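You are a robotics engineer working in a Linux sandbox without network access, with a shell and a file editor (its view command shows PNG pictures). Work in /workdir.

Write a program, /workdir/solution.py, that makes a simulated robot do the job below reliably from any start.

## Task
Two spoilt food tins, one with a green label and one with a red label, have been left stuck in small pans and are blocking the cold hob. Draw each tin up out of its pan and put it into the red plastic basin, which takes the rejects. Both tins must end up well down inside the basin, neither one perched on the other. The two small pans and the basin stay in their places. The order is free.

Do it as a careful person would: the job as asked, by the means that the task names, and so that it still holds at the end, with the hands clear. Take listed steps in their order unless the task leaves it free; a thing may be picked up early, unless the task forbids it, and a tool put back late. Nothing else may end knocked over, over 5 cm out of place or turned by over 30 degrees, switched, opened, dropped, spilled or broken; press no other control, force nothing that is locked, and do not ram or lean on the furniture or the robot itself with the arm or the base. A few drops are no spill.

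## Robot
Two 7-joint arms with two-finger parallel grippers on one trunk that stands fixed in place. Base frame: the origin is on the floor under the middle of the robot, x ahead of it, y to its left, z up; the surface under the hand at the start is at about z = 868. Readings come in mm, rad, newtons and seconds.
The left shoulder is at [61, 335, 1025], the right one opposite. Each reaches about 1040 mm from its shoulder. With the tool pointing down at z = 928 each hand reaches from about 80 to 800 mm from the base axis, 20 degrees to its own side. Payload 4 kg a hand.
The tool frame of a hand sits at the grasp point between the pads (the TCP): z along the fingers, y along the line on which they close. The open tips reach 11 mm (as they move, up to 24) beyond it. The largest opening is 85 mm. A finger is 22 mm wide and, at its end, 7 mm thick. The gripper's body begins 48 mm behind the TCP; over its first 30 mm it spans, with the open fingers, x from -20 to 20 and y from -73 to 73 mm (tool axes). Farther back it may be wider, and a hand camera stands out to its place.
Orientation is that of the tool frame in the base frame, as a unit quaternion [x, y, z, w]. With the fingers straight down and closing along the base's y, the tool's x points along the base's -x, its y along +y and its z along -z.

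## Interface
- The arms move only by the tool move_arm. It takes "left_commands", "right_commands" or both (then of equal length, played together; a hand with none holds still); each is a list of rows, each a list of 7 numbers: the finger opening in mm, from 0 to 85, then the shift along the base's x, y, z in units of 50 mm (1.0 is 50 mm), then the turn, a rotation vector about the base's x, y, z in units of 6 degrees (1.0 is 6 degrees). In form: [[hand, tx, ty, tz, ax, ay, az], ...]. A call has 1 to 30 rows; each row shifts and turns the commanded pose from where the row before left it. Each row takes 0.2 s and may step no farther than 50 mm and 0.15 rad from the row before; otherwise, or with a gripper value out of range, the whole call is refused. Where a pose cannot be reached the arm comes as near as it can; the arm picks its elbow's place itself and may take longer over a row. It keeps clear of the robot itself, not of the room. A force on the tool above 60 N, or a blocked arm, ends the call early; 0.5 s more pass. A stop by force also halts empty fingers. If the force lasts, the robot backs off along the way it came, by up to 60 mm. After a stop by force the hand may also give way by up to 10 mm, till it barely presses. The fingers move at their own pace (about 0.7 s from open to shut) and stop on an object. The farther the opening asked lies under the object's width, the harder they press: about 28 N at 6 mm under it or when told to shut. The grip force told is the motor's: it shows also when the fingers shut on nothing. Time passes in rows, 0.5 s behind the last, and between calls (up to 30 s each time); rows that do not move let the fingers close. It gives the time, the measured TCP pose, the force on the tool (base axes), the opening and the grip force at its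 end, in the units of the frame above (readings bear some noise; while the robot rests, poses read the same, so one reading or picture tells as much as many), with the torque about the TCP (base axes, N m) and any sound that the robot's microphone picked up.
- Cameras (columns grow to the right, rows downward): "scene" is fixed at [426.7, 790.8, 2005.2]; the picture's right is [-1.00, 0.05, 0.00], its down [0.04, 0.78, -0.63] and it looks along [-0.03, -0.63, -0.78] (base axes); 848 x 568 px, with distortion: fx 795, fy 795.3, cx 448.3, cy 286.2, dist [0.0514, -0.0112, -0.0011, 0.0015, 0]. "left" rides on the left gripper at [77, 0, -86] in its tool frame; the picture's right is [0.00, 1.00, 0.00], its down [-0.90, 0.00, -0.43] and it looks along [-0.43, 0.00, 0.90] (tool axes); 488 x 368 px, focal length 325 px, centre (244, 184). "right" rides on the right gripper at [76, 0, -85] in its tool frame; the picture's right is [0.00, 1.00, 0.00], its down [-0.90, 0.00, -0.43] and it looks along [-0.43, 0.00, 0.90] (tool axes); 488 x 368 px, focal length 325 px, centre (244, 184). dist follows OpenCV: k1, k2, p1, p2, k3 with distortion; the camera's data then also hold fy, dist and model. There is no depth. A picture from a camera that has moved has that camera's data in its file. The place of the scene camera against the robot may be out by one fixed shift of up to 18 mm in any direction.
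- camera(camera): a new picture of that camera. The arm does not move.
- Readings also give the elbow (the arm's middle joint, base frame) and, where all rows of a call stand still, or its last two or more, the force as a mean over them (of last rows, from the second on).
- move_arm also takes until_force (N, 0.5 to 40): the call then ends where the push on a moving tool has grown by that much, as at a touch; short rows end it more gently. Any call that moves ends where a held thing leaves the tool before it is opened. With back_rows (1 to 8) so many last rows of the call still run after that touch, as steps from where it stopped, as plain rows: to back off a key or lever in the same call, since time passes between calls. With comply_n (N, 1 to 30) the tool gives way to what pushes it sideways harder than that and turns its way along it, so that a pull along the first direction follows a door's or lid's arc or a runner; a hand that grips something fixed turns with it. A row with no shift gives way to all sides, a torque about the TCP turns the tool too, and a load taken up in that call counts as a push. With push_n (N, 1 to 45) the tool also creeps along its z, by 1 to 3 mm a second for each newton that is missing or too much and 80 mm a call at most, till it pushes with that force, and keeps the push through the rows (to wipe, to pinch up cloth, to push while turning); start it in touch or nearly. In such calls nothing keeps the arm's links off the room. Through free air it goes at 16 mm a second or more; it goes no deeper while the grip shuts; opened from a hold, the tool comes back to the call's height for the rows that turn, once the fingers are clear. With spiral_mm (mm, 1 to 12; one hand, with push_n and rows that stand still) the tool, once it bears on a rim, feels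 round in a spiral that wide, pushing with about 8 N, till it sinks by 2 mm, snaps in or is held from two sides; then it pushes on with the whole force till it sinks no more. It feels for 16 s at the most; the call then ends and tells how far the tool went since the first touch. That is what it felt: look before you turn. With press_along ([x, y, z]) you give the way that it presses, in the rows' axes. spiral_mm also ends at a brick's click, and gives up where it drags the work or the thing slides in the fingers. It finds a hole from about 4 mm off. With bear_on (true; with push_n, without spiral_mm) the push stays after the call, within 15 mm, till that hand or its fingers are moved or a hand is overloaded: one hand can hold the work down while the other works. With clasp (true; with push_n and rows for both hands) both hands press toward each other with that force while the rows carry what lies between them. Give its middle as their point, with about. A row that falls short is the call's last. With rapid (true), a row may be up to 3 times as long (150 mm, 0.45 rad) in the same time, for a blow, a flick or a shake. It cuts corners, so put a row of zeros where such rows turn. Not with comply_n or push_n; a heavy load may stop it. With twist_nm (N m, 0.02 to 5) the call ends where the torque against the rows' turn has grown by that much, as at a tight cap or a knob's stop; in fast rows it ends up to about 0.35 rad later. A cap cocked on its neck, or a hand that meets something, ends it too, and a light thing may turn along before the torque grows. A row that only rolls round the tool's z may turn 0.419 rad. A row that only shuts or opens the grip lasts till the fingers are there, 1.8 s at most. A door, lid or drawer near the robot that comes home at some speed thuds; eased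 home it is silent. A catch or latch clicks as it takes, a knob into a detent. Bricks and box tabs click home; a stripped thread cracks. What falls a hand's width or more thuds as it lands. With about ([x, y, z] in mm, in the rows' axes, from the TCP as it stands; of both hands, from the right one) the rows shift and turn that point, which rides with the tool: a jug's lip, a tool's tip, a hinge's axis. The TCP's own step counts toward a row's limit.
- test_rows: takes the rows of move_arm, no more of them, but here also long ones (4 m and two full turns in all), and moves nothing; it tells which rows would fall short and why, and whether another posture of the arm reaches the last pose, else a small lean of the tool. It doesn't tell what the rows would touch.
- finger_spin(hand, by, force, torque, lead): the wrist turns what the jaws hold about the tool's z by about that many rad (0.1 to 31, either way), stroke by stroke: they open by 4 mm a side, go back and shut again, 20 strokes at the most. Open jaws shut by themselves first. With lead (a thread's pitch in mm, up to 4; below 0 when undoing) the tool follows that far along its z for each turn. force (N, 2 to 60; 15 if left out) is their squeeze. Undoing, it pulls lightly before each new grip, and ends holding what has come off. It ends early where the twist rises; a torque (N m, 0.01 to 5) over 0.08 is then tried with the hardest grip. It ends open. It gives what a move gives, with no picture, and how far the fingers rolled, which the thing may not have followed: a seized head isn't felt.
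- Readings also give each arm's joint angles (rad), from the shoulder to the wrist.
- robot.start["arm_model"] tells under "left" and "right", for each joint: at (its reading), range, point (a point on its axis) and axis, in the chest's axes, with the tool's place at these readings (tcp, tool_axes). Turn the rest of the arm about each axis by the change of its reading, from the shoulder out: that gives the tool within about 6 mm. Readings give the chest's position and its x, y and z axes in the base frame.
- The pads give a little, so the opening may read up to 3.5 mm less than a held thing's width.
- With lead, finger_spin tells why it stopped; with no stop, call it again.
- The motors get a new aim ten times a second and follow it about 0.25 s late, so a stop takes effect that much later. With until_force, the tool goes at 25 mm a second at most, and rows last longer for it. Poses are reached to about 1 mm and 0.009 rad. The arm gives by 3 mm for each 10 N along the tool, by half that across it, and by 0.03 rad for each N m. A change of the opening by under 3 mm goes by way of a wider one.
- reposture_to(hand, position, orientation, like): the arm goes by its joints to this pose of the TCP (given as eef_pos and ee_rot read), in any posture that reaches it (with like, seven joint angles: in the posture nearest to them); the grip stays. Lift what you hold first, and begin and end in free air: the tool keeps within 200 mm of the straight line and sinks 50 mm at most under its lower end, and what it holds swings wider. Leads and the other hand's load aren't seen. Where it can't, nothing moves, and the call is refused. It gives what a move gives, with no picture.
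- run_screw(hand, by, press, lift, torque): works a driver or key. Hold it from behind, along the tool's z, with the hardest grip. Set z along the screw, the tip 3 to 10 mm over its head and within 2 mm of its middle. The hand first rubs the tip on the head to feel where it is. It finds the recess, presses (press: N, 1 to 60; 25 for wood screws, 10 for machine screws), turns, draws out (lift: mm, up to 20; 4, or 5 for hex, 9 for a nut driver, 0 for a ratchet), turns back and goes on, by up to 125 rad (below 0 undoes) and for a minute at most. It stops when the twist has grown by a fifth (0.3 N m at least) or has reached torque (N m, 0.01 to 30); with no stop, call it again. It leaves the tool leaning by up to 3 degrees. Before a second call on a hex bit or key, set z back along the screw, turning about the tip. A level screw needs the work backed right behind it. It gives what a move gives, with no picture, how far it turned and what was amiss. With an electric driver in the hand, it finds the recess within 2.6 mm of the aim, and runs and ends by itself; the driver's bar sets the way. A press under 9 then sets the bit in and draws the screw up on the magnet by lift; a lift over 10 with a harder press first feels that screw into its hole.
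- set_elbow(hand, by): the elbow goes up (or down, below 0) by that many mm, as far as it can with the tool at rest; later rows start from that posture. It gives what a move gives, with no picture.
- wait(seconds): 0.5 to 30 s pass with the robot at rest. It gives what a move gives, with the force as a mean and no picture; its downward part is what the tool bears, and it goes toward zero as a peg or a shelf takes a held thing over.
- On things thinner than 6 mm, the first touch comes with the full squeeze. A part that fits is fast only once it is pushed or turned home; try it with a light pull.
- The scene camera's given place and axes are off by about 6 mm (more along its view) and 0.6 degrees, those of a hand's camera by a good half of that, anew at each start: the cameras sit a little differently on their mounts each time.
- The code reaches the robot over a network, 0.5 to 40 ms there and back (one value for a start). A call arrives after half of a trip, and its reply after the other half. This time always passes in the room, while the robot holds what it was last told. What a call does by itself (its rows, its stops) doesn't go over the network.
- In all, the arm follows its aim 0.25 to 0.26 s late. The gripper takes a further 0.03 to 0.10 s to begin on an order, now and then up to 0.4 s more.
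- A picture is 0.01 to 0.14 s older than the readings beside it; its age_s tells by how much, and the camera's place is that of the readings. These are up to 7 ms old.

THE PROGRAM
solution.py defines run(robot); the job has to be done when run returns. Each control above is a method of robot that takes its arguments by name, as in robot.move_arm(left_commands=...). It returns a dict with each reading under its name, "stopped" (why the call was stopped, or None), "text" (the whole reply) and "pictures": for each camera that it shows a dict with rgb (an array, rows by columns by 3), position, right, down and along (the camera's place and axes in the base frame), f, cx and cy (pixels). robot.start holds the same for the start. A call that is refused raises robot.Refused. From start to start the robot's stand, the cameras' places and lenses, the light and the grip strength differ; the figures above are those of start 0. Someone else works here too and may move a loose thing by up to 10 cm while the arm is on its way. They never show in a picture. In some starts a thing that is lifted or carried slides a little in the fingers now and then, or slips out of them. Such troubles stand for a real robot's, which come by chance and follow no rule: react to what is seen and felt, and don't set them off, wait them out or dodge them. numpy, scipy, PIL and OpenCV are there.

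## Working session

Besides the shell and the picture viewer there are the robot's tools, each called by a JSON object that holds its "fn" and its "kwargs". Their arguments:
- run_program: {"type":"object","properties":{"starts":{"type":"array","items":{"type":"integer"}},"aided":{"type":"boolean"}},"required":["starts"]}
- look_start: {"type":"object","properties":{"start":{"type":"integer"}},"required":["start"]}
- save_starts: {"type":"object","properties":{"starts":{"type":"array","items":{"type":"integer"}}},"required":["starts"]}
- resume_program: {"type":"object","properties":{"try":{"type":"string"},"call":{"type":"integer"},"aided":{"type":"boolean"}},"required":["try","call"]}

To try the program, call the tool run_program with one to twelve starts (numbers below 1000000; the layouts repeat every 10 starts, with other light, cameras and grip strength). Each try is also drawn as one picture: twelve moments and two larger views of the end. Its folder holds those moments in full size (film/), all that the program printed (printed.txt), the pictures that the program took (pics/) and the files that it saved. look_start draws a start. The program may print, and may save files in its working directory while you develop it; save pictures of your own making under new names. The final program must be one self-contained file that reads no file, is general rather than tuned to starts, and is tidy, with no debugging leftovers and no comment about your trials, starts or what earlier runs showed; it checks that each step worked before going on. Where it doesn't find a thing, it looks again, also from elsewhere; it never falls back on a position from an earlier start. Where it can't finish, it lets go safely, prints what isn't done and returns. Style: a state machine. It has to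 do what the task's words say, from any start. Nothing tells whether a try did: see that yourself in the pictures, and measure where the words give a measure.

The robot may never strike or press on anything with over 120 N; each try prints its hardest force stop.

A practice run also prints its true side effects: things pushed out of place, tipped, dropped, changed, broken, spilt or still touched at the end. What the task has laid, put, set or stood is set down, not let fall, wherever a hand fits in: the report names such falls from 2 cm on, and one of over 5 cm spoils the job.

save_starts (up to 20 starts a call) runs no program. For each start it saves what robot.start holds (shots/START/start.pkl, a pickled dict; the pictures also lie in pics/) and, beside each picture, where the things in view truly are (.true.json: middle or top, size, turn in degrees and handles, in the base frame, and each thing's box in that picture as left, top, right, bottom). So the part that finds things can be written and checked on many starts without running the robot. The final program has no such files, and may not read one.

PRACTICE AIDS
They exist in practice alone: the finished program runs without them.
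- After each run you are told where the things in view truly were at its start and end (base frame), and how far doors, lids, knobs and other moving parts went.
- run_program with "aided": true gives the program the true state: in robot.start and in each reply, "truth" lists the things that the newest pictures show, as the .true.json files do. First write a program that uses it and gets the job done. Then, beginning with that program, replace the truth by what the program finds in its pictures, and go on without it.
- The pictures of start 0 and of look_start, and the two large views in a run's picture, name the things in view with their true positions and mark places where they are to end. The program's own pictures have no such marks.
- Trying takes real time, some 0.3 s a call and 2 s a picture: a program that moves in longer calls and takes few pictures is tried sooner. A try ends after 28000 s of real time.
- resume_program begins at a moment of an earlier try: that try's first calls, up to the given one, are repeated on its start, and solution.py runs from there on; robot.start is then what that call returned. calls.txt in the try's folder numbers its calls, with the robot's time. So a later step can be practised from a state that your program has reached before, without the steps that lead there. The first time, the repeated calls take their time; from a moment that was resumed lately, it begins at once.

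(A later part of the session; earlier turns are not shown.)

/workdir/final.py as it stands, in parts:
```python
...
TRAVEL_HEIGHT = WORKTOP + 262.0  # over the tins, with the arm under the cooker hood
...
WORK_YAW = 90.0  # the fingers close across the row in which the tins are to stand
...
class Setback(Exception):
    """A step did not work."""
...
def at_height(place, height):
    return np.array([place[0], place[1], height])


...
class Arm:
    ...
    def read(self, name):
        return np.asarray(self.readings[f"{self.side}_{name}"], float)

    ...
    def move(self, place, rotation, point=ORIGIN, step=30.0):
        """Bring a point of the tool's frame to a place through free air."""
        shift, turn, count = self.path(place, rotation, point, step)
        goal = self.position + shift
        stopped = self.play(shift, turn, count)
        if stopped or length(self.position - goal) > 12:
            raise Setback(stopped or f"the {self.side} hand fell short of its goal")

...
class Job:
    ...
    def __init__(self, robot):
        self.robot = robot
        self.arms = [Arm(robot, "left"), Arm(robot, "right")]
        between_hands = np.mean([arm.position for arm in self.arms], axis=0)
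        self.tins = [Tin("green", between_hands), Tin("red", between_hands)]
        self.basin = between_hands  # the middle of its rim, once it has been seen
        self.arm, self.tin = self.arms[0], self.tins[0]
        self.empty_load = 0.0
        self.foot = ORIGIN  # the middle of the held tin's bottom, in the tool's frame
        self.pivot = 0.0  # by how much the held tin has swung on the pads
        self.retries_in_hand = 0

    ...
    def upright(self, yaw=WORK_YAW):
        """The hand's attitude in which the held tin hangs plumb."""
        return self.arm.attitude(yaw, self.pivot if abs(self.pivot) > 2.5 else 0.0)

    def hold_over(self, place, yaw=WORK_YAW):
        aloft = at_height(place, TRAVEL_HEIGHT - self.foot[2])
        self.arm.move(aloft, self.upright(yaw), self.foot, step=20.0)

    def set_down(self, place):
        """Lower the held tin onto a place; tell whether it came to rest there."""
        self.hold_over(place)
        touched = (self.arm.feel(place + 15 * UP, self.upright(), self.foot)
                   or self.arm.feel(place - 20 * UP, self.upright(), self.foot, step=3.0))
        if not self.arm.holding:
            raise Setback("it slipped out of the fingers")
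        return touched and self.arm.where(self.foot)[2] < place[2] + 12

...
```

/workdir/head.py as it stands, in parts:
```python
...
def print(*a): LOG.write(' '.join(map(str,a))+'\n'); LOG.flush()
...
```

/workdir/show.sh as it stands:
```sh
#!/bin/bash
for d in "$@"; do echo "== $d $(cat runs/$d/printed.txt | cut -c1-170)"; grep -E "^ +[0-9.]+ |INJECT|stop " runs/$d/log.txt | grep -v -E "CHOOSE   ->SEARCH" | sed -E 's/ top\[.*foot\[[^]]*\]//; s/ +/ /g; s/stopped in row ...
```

{"fn": "run_program", "kwargs": {"starts": [0,1,2,3,4], "aided": true}}

```text
start 0: the program ran to its end; ended at 103 s after 66 calls; force stops 0; side effects: tin was dropped, not set down; food tin was let fall 13 cm into its place; picture: runs/018_start0/film.png
truly, at the start (base frame, mm): food tin middle [427.0, 283.0, 970.0], turned 180.0 degrees; plastic basin middle [520.0, 70.0, 958.0], turned 180.0 degrees; food tin middle [428.0, -185.0, 970.0], turned 180.0 degrees; steel milk pot middle [427.0, 283.0, 952.0], turned 180.0 degrees; old milk pan middle [428.0, -147.0, 964.0], turned 180.0 degrees; large burner cap middle [432.0, 292.0, 896.0], turned 180.0 degrees; small ring knob middle [304.0, -120.0, 876.0], turned to 0.0 degrees (shut 0.0, open 170.0); simmer ring knob middle [304.0, -48.0, 876.0], turned to 0.0 degrees (shut 0.0, open 170.0); hob spark button middle [309.0, -185.0, 872.0], slid to -0.0 (shut 0.0, open 4.0); medium ring knob middle [304.0, 170.0, 876.0], turned to 0.0 degrees (shut 0.0, open 170.0); wok ring knob middle [304.0, 27.0, 876.0], turned to 0.0 degrees (shut 0.0, open 170.0); near pan support middle [524.0, 289.0, 890.0], turned 180.0 degrees; far pan support middle [524.0, -179.0, 890.0], turned 180.0 degrees; large ring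 knob middle [304.0, 99.0, 876.0], turned to 0.0 degrees (shut 0.0, open 170.0); wok pan support middle [513.0, 70.0, 890.0], turned 180.0 degrees; medium burner cap middle [612.0, 295.0, 896.0], turned 180.0 degrees
truly, at the end (base frame, mm): food tin middle [523.0, 112.0, 970.0], turned -180.0 degrees; plastic basin middle [520.0, 70.0, 958.0], turned 180.0 degrees; food tin middle [524.0, 28.0, 970.0], turned -180.0 degrees; steel milk pot middle [427.0, 283.0, 952.0], turned 180.0 degrees; large burner cap middle [432.0, 292.0, 896.0], turned 180.0 degrees; old milk pan middle [428.0, -147.0, 964.0], turned 180.0 degrees; hob spark button middle [309.0, -185.0, 872.0], slid to -0.0 (shut 0.0, open 4.0); medium ring knob middle [304.0, 170.0, 876.0], turned to 0.0 degrees (shut 0.0, open 170.0); fork middle [545.0, -465.0, 927.0], turned 180.0 degrees; near pan support middle [524.0, 289.0, 890.0], turned 180.0 degrees; small ring knob middle [304.0, -120.0, 876.0], turned to 0.0 degrees (shut 0.0, open 170.0); far pan support middle [524.0, -179.0, 890.0], turned 180.0 degrees; medium burner cap middle [612.0, 295.0, 896.0], turned 180.0 degrees; simmer ring knob middle [304.0, -48.0, 876.0], turned to 0.0 degrees (shut 0.0, open 170.0); wok ring knob middle [304.0, 27.0, 876.0], turned to 0.0 degrees (shut 0.0, open 170.0); simmer burner cap middle [610.0, -175.0, 896.0], turned 180.0 degrees
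truly, parts that move: small ring knob turns from 0 (shut) to 170 (open) degrees: 0 at the start, 0 to 0 on the way, 0 at the end; simmer ring knob turns from 0 (shut) to 170 (open) degrees: 0 at the start, 0 to 0 on the way, 0 at the end; hob spark button slides from 0 (shut) to 4 (open) mm: -0 at the start, -0 to -0 on the way, -0 at the end; medium ring knob turns from 0 (shut) to 170 (open) degrees: 0 at the start, 0 to 0 on the way, 0 at the end; wok ring knob turns from 0 (shut) to 170 (open) degrees: 0 at the start, 0 to 0 on the way, 0 at the end; large ring knob turns from 0 (shut) to 170 (open) degrees: 0 at the start, 0 to 0 on the way, 0 at the end
The green tin slipped out of the fingers and fell.
Not done: the green tin fell into the basin and was not set down.

start 1: the program ran to its end; ended at 105 s after 68 calls; force stops 0; side effects: tin was dropped, not set down; food tin was let fall 11 cm into its place; picture: runs/018_start1/film.png
truly, at the start (base frame, mm): food tin middle [477.0, 233.0, 970.0], turned 180.0 degrees; plastic basin middle [570.0, 20.0, 958.0], turned 180.0 degrees; food tin middle [478.0, -235.0, 970.0], turned 180.0 degrees; old milk pan middle [478.0, -197.0, 964.0], turned 180.0 degrees; steel milk pot middle [477.0, 233.0, 952.0], turned 180.0 degrees; simmer ring knob middle [354.0, -98.0, 876.0], turned to 0.0 degrees (shut 0.0, open 170.0); wok ring knob middle [354.0, -23.0, 876.0], turned to 0.0 degrees (shut 0.0, open 170.0); medium ring knob middle [354.0, 120.0, 876.0], turned to 0.0 degrees (shut 0.0, open 170.0); small ring knob middle [354.0, -170.0, 876.0], turned to 0.0 degrees (shut 0.0, open 170.0); large burner cap middle [482.0, 242.0, 896.0], turned 180.0 degrees; large ring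 knob middle [354.0, 49.0, 876.0], turned to 0.0 degrees (shut 0.0, open 170.0); hob spark button middle [359.0, -235.0, 872.0], slid to -0.0 (shut 0.0, open 4.0); wok pan support middle [563.0, 20.0, 890.0], turned 180.0 degrees; far pan support middle [574.0, -229.0, 890.0], turned 180.0 degrees; near pan support middle [574.0, 239.0, 890.0], turned 180.0 degrees; simmer burner cap middle [660.0, -225.0, 896.0], turned 180.0 degrees
truly, at the end (base frame, mm): food tin middle [528.0, 70.0, 970.0], turned -134.0 degrees; plastic basin middle [560.0, 40.0, 958.0], turned 179.0 degrees; food tin middle [562.0, -5.0, 970.0], turned 180.0 degrees; steel milk pot middle [477.0, 233.0, 952.0], turned 180.0 degrees; old milk pan middle [478.0, -197.0, 964.0], turned 180.0 degrees; hob spark button middle [359.0, -235.0, 872.0], slid to -0.0 (shut 0.0, open 4.0); large burner cap middle [482.0, 242.0, 896.0], turned 180.0 degrees; small ring knob middle [354.0, -170.0, 876.0], turned to 0.0 degrees (shut 0.0, open 170.0); medium ring knob middle [354.0, 120.0, 876.0], turned to 0.0 degrees (shut 0.0, open 170.0); simmer ring knob middle [354.0, -98.0, 876.0], turned to 0.0 degrees (shut 0.0, open 170.0); near pan support middle [574.0, 239.0, 890.0], turned 180.0 degrees; far pan support middle [574.0, -229.0, 890.0], turned 180.0 degrees; fork middle [595.0, -515.0, 927.0], turned 180.0 degrees; large ring knob middle [354.0, 49.0, 876.0], turned to 0.0 degrees (shut 0.0, open 170.0); wok ring knob middle [354.0, -23.0, 876.0], turned to 0.0 degrees (shut 0.0, open 170.0); medium burner cap middle [662.0, 245.0, 896.0], turned 180.0 degrees
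truly, parts that move: simmer ring knob turns from 0 (shut) to 170 (open) degrees: 0 at the start, 0 to 0 on the way, 0 at the end; wok ring knob turns from 0 (shut) to 170 (open) degrees: 0 at the start, 0 to 0 on the way, 0 at the end; medium ring knob turns from 0 (shut) to 170 (open) degrees: 0 at the start, 0 to 0 on the way, 0 at the end; small ring knob turns from 0 (shut) to 170 (open) degrees: 0 at the start, 0 to 0 on the way, 0 at the end; large ring knob turns from 0 (shut) to 170 (open) degrees: 0 at the start, 0 to 0 on the way, 0 at the end; hob spark button slides from 0 (shut) to 4 (open) mm: -0 at the start, -0 to -0 on the way, -0 at the end
The green tin slipped out of the fingers and fell.
Not done: the green tin fell into the basin and was not set down.

start 2: the program ran to its end; ended at 492 s after 328 calls; force stops 0; side effects: tin was dropped, not set down; food tin was let fall 12 cm into its place; picture: runs/018_start2/film.png
truly, at the start (base frame, mm): food tin middle [427.0, 233.0, 970.0], turned -180.0 degrees; plastic basin middle [520.0, 20.0, 958.0], turned -180.0 degrees; food tin middle [428.0, -235.0, 970.0], turned 180.0 degrees; steel milk pot middle [427.0, 233.0, 952.0], turned -180.0 degrees; old milk pan middle [428.0, -197.0, 964.0], turned 180.0 degrees; large burner cap middle [432.0, 242.0, 896.0], turned 180.0 degrees; simmer ring knob middle [304.0, -98.0, 876.0], turned to 0.0 degrees (shut 0.0, open 170.0); medium ring knob middle [304.0, 120.0, 876.0], turned to 0.0 degrees (shut 0.0, open 170.0); wok ring knob middle [304.0, -23.0, 876.0], turned to 0.0 degrees (shut 0.0, open 170.0); small ring knob middle [304.0, -170.0, 876.0], turned to 0.0 degrees (shut 0.0, open 170.0); large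 ring knob middle [304.0, 49.0, 876.0], turned to 0.0 degrees (shut 0.0, open 170.0); hob spark button middle [309.0, -235.0, 872.0], slid to -0.0 (shut 0.0, open 4.0); wok pan support middle [513.0, 20.0, 890.0], turned 180.0 degrees; near pan support middle [524.0, 239.0, 890.0], turned 180.0 degrees; far pan support middle [524.0, -228.0, 890.0], turned 180.0 degrees; simmer burner cap middle [610.0, -225.0, 896.0], turned 180.0 degrees
truly, at the end (base frame, mm): food tin middle [527.0, 90.0, 980.0], turned 178.0 degrees; plastic basin middle [520.0, 20.0, 958.0], turned 179.0 degrees; food tin middle [515.0, -17.0, 975.0], turned 177.0 degrees; steel milk pot middle [427.0, 233.0, 952.0], turned -180.0 degrees; old milk pan middle [428.0, -197.0, 964.0], turned -180.0 degrees; large burner cap middle [432.0, 242.0, 896.0], turned 180.0 degrees; hob spark button middle [309.0, -235.0, 872.0], slid to -0.0 (shut 0.0, open 4.0); small ring knob middle [304.0, -170.0, 876.0], turned to 0.0 degrees (shut 0.0, open 170.0); medium ring knob middle [304.0, 120.0, 876.0], turned to 0.0 degrees (shut 0.0, open 170.0); near pan support middle [524.0, 240.0, 890.0], turned 180.0 degrees; far pan support middle [524.0, -229.0, 890.0], turned -180.0 degrees; fork middle [545.0, -515.0, 927.0], turned 180.0 degrees; simmer ring knob middle [304.0, -98.0, 876.0], turned to 0.0 degrees (shut 0.0, open 170.0); large ring knob middle [304.0, 49.0, 876.0], turned to 0.0 degrees (shut 0.0, open 170.0); medium burner cap middle [612.0, 245.0, 896.0], turned 180.0 degrees; simmer burner cap middle [610.0, -225.0, 896.0], turned 180.0 degrees
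truly, parts that move: simmer ring knob turns from 0 (shut) to 170 (open) degrees: 0 at the start, 0 to 0 on the way, 0 at the end; medium ring knob turns from 0 (shut) to 170 (open) degrees: 0 at the start, 0 to 0 on the way, 0 at the end; wok ring knob turns from 0 (shut) to 170 (open) degrees: 0 at the start, 0 to 0 on the way, 0 at the end; small ring knob turns from 0 (shut) to 170 (open) degrees: 0 at the start, 0 to 0 on the way, 0 at the end; large ring knob turns from 0 (shut) to 170 (open) degrees: 0 at the start, 0 to 0 on the way, 0 at the end; hob spark button slides from 0 (shut) to 4 (open) mm: -0 at the start, -0 to -0 on the way, -0 at the end
The red tin slipped out of the fingers and fell.
Not done: the green tin is not down in the basin (it is no longer where it was seen).
Not done: the red tin is not down in the basin (None).

start 3: the program ran to its end; ended at 291 s after 193 calls; force stops 0; side effects: milk pot was pushed out of place; basin was pushed out of place; picture: runs/018_start3/film.png
truly, at the start (base frame, mm): food tin middle [427.0, 283.0, 970.0], turned 180.0 degrees; plastic basin middle [520.0, 70.0, 958.0], turned 180.0 degrees; food tin middle [428.0, -185.0, 970.0], turned 180.0 degrees; old milk pan middle [428.0, -147.0, 964.0], turned 180.0 degrees; steel milk pot middle [427.0, 283.0, 952.0], turned 180.0 degrees; simmer ring knob middle [304.0, -48.0, 876.0], turned to 0.0 degrees (shut 0.0, open 170.0); small ring knob middle [304.0, -120.0, 876.0], turned to 0.0 degrees (shut 0.0, open 170.0); wok ring knob middle [304.0, 27.0, 876.0], turned to 0.0 degrees (shut 0.0, open 170.0); medium ring knob middle [304.0, 170.0, 876.0], turned to 0.0 degrees (shut 0.0, open 170.0); hob spark button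 middle [309.0, -185.0, 872.0], slid to -0.0 (shut 0.0, open 4.0); large ring knob middle [304.0, 99.0, 876.0], turned to 0.0 degrees (shut 0.0, open 170.0); wok pan support middle [513.0, 70.0, 890.0], turned 180.0 degrees; far pan support middle [524.0, -179.0, 890.0], turned 180.0 degrees; simmer burner cap middle [610.0, -175.0, 896.0], turned 180.0 degrees; near pan support middle [524.0, 289.0, 890.0], turned 180.0 degrees
truly, at the end (base frame, mm): food tin middle [582.0, 139.0, 933.0], turned -165.0 degrees; plastic basin middle [539.0, -15.0, 958.0], turned 163.0 degrees; food tin middle [540.0, -57.0, 970.0], turned -170.0 degrees; steel milk pot middle [468.0, 235.0, 943.0], turned -156.0 degrees; large burner cap middle [432.0, 292.0, 896.0], turned 180.0 degrees; old milk pan middle [428.0, -148.0, 964.0], turned -179.0 degrees; hob spark button middle [309.0, -185.0, 872.0], slid to -0.0 (shut 0.0, open 4.0); near pan support middle [524.0, 289.0, 890.0], turned 180.0 degrees; fork middle [545.0, -465.0, 927.0], turned 180.0 degrees; small ring knob middle [304.0, -120.0, 876.0], turned to 0.0 degrees (shut 0.0, open 170.0); far pan support middle [524.0, -179.0, 890.0], turned 180.0 degrees; medium burner cap middle [612.0, 295.0, 896.0], turned 180.0 degrees; wok burner cap middle [520.0, 68.0, 896.0], turned 180.0 degrees; simmer burner cap middle [610.0, -175.0, 896.0], turned 180.0 degrees; wok pan support middle [513.0, 70.0, 890.0], turned 180.0 degrees; cutlery basket middle [607.0, -485.0, 896.0], turned 180.0 degrees
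truly, parts that move: simmer ring knob turns from 0 (shut) to 170 (open) degrees: 0 at the start, 0 to 0 on the way, 0 at the end; small ring knob turns from 0 (shut) to 170 (open) degrees: 0 at the start, 0 to 0 on the way, 0 at the end; wok ring knob turns from 0 (shut) to 170 (open) degrees: 0 at the start, 0 to 0 on the way, 0 at the end; medium ring knob turns from 0 (shut) to 170 (open) degrees: 0 at the start, 0 to 0 on the way, 0 at the end; hob spark button slides from 0 (shut) to 4 (open) mm: -0 at the start, -0 to -0 on the way, -0 at the end; large ring knob turns from 0 (shut) to 170 (open) degrees: 0 at the start, 0 to 0 on the way, 0 at the end
The green tin slipped out of the fingers and fell.
The red tin slipped out of the fingers and fell.
Not done: the green tin is not down in the basin (it is no longer where it was seen).

start 4: the program ran to its end; ended at 201 s after 128 calls; force stops 0; side effects: old milk pan tipped; old milk pan was pushed out of place; tin was dropped, not set down; food tin was let fall 15 cm into its place; picture: runs/018_start4/film.png
truly, at the start (base frame, mm): food tin middle [477.0, 233.0, 970.0], turned 180.0 degrees; plastic basin middle [570.0, 20.0, 958.0], turned 180.0 degrees; food tin middle [478.0, -235.0, 970.0], turned 180.0 degrees; old milk pan middle [478.0, -197.0, 964.0], turned 180.0 degrees; simmer ring knob middle [354.0, -98.0, 876.0], turned to 0.0 degrees (shut 0.0, open 170.0); small ring knob middle [354.0, -170.0, 876.0], turned to 0.0 degrees (shut 0.0, open 170.0); wok ring knob middle [354.0, -23.0, 876.0], turned to 0.0 degrees (shut 0.0, open 170.0); steel milk pot middle [477.0, 233.0, 952.0], turned 180.0 degrees; hob spark button middle [359.0, -235.0, 872.0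], slid to -0.0 (shut 0.0, open 4.0); large ring knob middle [354.0, 49.0, 876.0], turned to 0.0 degrees (shut 0.0, open 170.0); medium ring knob middle [354.0, 120.0, 876.0], turned to 0.0 degrees (shut 0.0, open 170.0); large burner cap middle [482.0, 242.0, 896.0], turned 180.0 degrees; wok pan support middle [563.0, 20.0, 890.0], turned 180.0 degrees; far pan support middle [574.0, -229.0, 890.0], turned 180.0 degrees; simmer burner cap middle [660.0, -225.0, 896.0], turned 180.0 degrees; near pan support middle [574.0, 239.0, 890.0], turned 180.0 degrees
truly, at the end (base frame, mm): food tin middle [570.0, 63.0, 970.0], turned 180.0 degrees; plastic basin middle [570.0, 20.0, 958.0], turned 180.0 degrees; food tin middle [530.0, -171.0, 924.0], turned 125.0 degrees; steel milk pot middle [477.0, 233.0, 952.0], turned 180.0 degrees; hob spark button middle [359.0, -235.0, 872.0], slid to -0.0 (shut 0.0, open 4.0); old milk pan middle [433.0, -157.0, 928.0], turned -180.0 degrees; small burner cap middle [478.0, -235.0, 896.0], turned 180.0 degrees; large burner cap middle [482.0, 242.0, 896.0], turned 180.0 degrees; small ring knob middle [354.0, -170.0, 876.0], turned to 0.0 degrees (shut 0.0, open 170.0); medium ring knob middle [354.0, 120.0, 876.0], turned to 0.0 degrees (shut 0.0, open 170.0); simmer ring knob middle [354.0, -98.0, 876.0], turned to 0.0 degrees (shut 0.0, open 170.0); near pan support middle [574.0, 239.0, 890.0], turned 180.0 degrees; far pan support middle [574.0, -229.0, 890.0], turned -180.0 degrees; fork middle [595.0, -515.0, 927.0], turned 180.0 degrees; large ring knob middle [354.0, 49.0, 876.0], turned to 0.0 degrees (shut 0.0, open 170.0); wok ring knob middle [354.0, -23.0, 876.0], turned to 0.0 degrees (shut 0.0, open 170.0)
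truly, parts that move: simmer ring knob turns from 0 (shut) to 170 (open) degrees: 0 at the start, 0 to 0 on the way, 0 at the end; small ring knob turns from 0 (shut) to 170 (open) degrees: 0 at the start, 0 to 0 on the way, 0 at the end; wok ring knob turns from 0 (shut) to 170 (open) degrees: 0 at the start, 0 to 0 on the way, 0 at the end; hob spark button slides from 0 (shut) to 4 (open) mm: -0 at the start, -0 to -0 on the way, -0 at the end; large ring knob turns from 0 (shut) to 170 (open) degrees: 0 at the start, 0 to 0 on the way, 0 at the end; medium ring knob turns from 0 (shut) to 170 (open) degrees: 0 at the start, 0 to 0 on the way, 0 at the end; hob gas valve turns from 90 (shut) to 0 (open) degrees: 0 at the start, 0 to 0 on the way, 0 at the end; lighter button slides from 0 (shut) to 4 (open) mm: -0 at the start, -0 to -0 on the way, -0 at the end
The red tin slipped out of the fingers and fell.
Not done: the red tin is not down in the basin (None).
```

```bash
cd /workdir && cp final.py solution.py && for s in 0 1 2 3 4; do echo == $s; W=120 ./show.sh 018_start$s | grep -v "stop \[" | sed -n '/INJECT CARRY/,$p' | grep -E "truth|SETBACK|INSPECT ->" | head -12; done
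```

```text
== 0
 INJECT truth [([523.0, 112.0, 970.0], 0), ([428.0, -185.0, 970.0], 0)]
 39.0 green left CARRY ->RECOVER tcp[ 522.6 110.4 1129.5] w0.1 SETBACK it does not show between the fingers
 46.0 green left INSPECT ->CHOOSE tcp[ 483.9 71.9 1129.8] w85.2 
 98.2 red left INSPECT ->CHOOSE tcp[ 485.2 67.3 1130. ] w85.2 
== 1
 INJECT truth [([528.0, 70.0, 970.0], 0), ([478.0, -235.0, 970.0], 0)]
 41.0 green left CARRY ->RECOVER tcp[ 560.9 81.8 1130.6] w0.1 SETBACK it does not show between the fingers
 48.0 green left INSPECT ->CHOOSE tcp[ 519.6 39.9 1131.6] w85.0 
 99.6 red left INSPECT ->CHOOSE tcp[ 520.7 36.9 1131.7] w85.0 
== 2
 INJECT truth [([527.0, 90.0, 980.0], 23), ([515.0, -17.0, 975.0], 61)]
 82.8 red right CARRY ->RECOVER tcp[ 518.9 -20.7 1129.1] w0.3 SETBACK it does not show between the fingers
 93.9 red left INSPECT ->CHOOSE tcp[ 481.7 19.4 1129.6] w85.2 
 105.0 green left AIM ->RECOVER tcp[ 543.7 117.1 1045.6] w85.2 SETBACK it is no longer where it was seen
 110.6 green left INSPECT ->CHOOSE tcp[ 480.2 19.1 1130.3] w85.2 
 117.2 green left AIM ->RECOVER tcp[ 550.2 112.2 1052.5] w85.2 SETBACK it is no longer where it was seen
 122.7 green left INSPECT ->CHOOSE tcp[ 478.7 18.5 1129.3] w85.2 
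 129.3 green left AIM ->RECOVER tcp[ 548.5 113. 1051.5] w85.2 SETBACK it is no longer where it was seen
 135.1 green left INSPECT ->CHOOSE tcp[ 479.9 19.4 1130.6] w85.2 
 141.6 green left AIM ->RECOVER tcp[ 548.4 112.8 1052.2] w85.2 SETBACK it is no longer where it was seen
 147.3 green left INSPECT ->CHOOSE tcp[ 480.1 19.2 1130.6] w85.2 
 153.8 green left AIM ->RECOVER tcp[ 548.7 112.7 1054.1] w85.2 SETBACK it is no longer where it was seen
== 3
 INJECT truth [([582.0, 139.0, 933.0], 74), ([428.0, -185.0, 970.0], 0)]
 51.8 green left LOWER ->RECOVER tcp[536.7 27.2 986.1] w0.0 SETBACK it slipped out of the fingers
 62.7 green right INSPECT ->CHOOSE tcp[ 500. -15.3 1128. ] w85.2 
 79.3 green left AIM ->RECOVER tcp[ 570. 193.6 1079.6] w85.1 SETBACK it is no longer where it was seen
 96.9 green left AIM ->RECOVER tcp[ 569.9 193.8 1082.8] w85.1 SETBACK it is no longer where it was seen
 114.7 green left AIM ->RECOVER tcp[ 569.7 193.5 1081.2] w85.1 SETBACK it is no longer where it was seen
 131.7 green left AIM ->RECOVER tcp[ 570.9 193.8 1080.7] w85.1 SETBACK it is no longer where it was seen
 148.8 green left AIM ->RECOVER tcp[ 569.3 193.1 1080.4] w85.1 SETBACK it is no longer where it was seen
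 165.7 green left AIM ->RECOVER tcp[ 567.8 191.6 1081. ] w85.1 SETBACK it is no longer where it was seen
 183.2 green left AIM ->RECOVER tcp[ 568.3 192.4 1082.5] w85.1 SETBACK it is no longer where it was seen
 201.2 green left AIM ->RECOVER tcp[ 568.7 194.5 1081.6] w85.1 SETBACK it is no longer where it was seen
 218.9 green left AIM ->RECOVER tcp[ 569.7 192.2 1080.1] w85.1 SETBACK it is no longer where it was seen
== 4
 INJECT truth [([570.0, 63.0, 970.0], 0), ([530.0, -171.0, 924.0], 65)]
 83.1 red right CARRY ->RECOVER tcp[ 570.6 -20.8 1130. ] w0.0 SETBACK it does not show between the fingers
 95.4 red left INSPECT ->CHOOSE tcp[ 530.8 17.2 1130.6] w85.3 
 187.6 red left SEARCH ->GIVE_UP tcp[ 340.1 348.8 1130.6] w85.3 SETBACK it was not found standing anywhere on the hob
 194.8 red left INSPECT ->CHOOSE tcp[ 530.5 21.9 1130. ] w85.3 
```

```bash
cd /workdir && cmp final.py solution.py && echo same && diff final_v2.py final.py; grep -n "holding" final.py; ls runs | tail -3
```

```text
same
420a421
>     fell: bool = False  # it came to its place by a fall
672c673
<         self.tin.top = self.arm.where(self.foot) + TIN_HEIGHT * UP
---
>         self.tin.top, self.tin.fell = self.arm.where(self.foot) + TIN_HEIGHT * UP, False
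683a685,687
>         if self.arm.opening == SHUT:
>             print(f"The {self.tin.colour} tin slipped out of the fingers and fell.")
>             self.tin.top, self.tin.fell = self.arm.position, True
686c690,691
<         return State.CHOOSE
---
>         at_basin = level_distance(self.tin.top, self.basin) < BASIN_RADIUS + TIN_RADIUS
>         return State.INSPECT if at_basin else State.CHOOSE
707a713,714
>             elif tin.fell:
>                 print(f"Not done: the {tin.colour} tin fell into the basin and was not set down.")
318:    def holding(self):
541:        if not self.arm.holding:
637:        if not self.arm.holding:
682:        if self.arm.holding:
701:        return State.PUT_BACK if self.arm.holding else State.RECOVER
018_start2
018_start3
018_start4
```

```bash
cd /workdir && python - <<'E'
s=open('final.py').read()
def rep(a,b):
    global s
    assert s.count(a)==1,a
    s=s.replace(a,b)
rep('''    def hold_over(self, place, yaw=WORK_YAW):
        aloft = at_height(place, TRAVEL_HEIGHT - self.foot[2])
        self.arm.move(aloft, self.upright(yaw), self.foot, step=20.0)
''','''    def check_grip(self):
        if not self.arm.holding:
            raise Setback("it slipped out of the fingers")

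    def hold_over(self, place, yaw=WORK_YAW):
        aloft = at_height(place, TRAVEL_HEIGHT - self.foot[2])
        self.arm.move(aloft, self.upright(yaw), self.foot, step=20.0)
        self.check_grip()
''')
rep('''step=3.0))
        if not self.arm.holding:
            raise Setback("it slipped out of the fingers")
''','''step=3.0))
        self.check_grip()
''')
rep('''self.empty_load
        if not self.arm.holding:
            raise Setback("it slipped out of the fingers")
''','''self.empty_load
        self.check_grip()
''')
open('final.py','w').write(s)
import ast,re,collections
ast.parse(s)
names=collections.Counter(re.findall(r'[A-Za-z_]\w*',s))
t=ast.parse(s)
defs=[n.name for n in ast.walk(t) if isinstance(n,(ast.FunctionDef,ast.ClassDef))]+[n.id for n in ast.walk(t) if isinstance(n,ast.Name) and isinstance(n.ctx,ast.Store)]
print('used once:',sorted({d for d in defs if names[d]==1 and names[d.upper()]==0}))
E
awk 'length>100{print FILENAME": "FNR}' final.py; cp final.py solution.py
```

```text
used once: []
```

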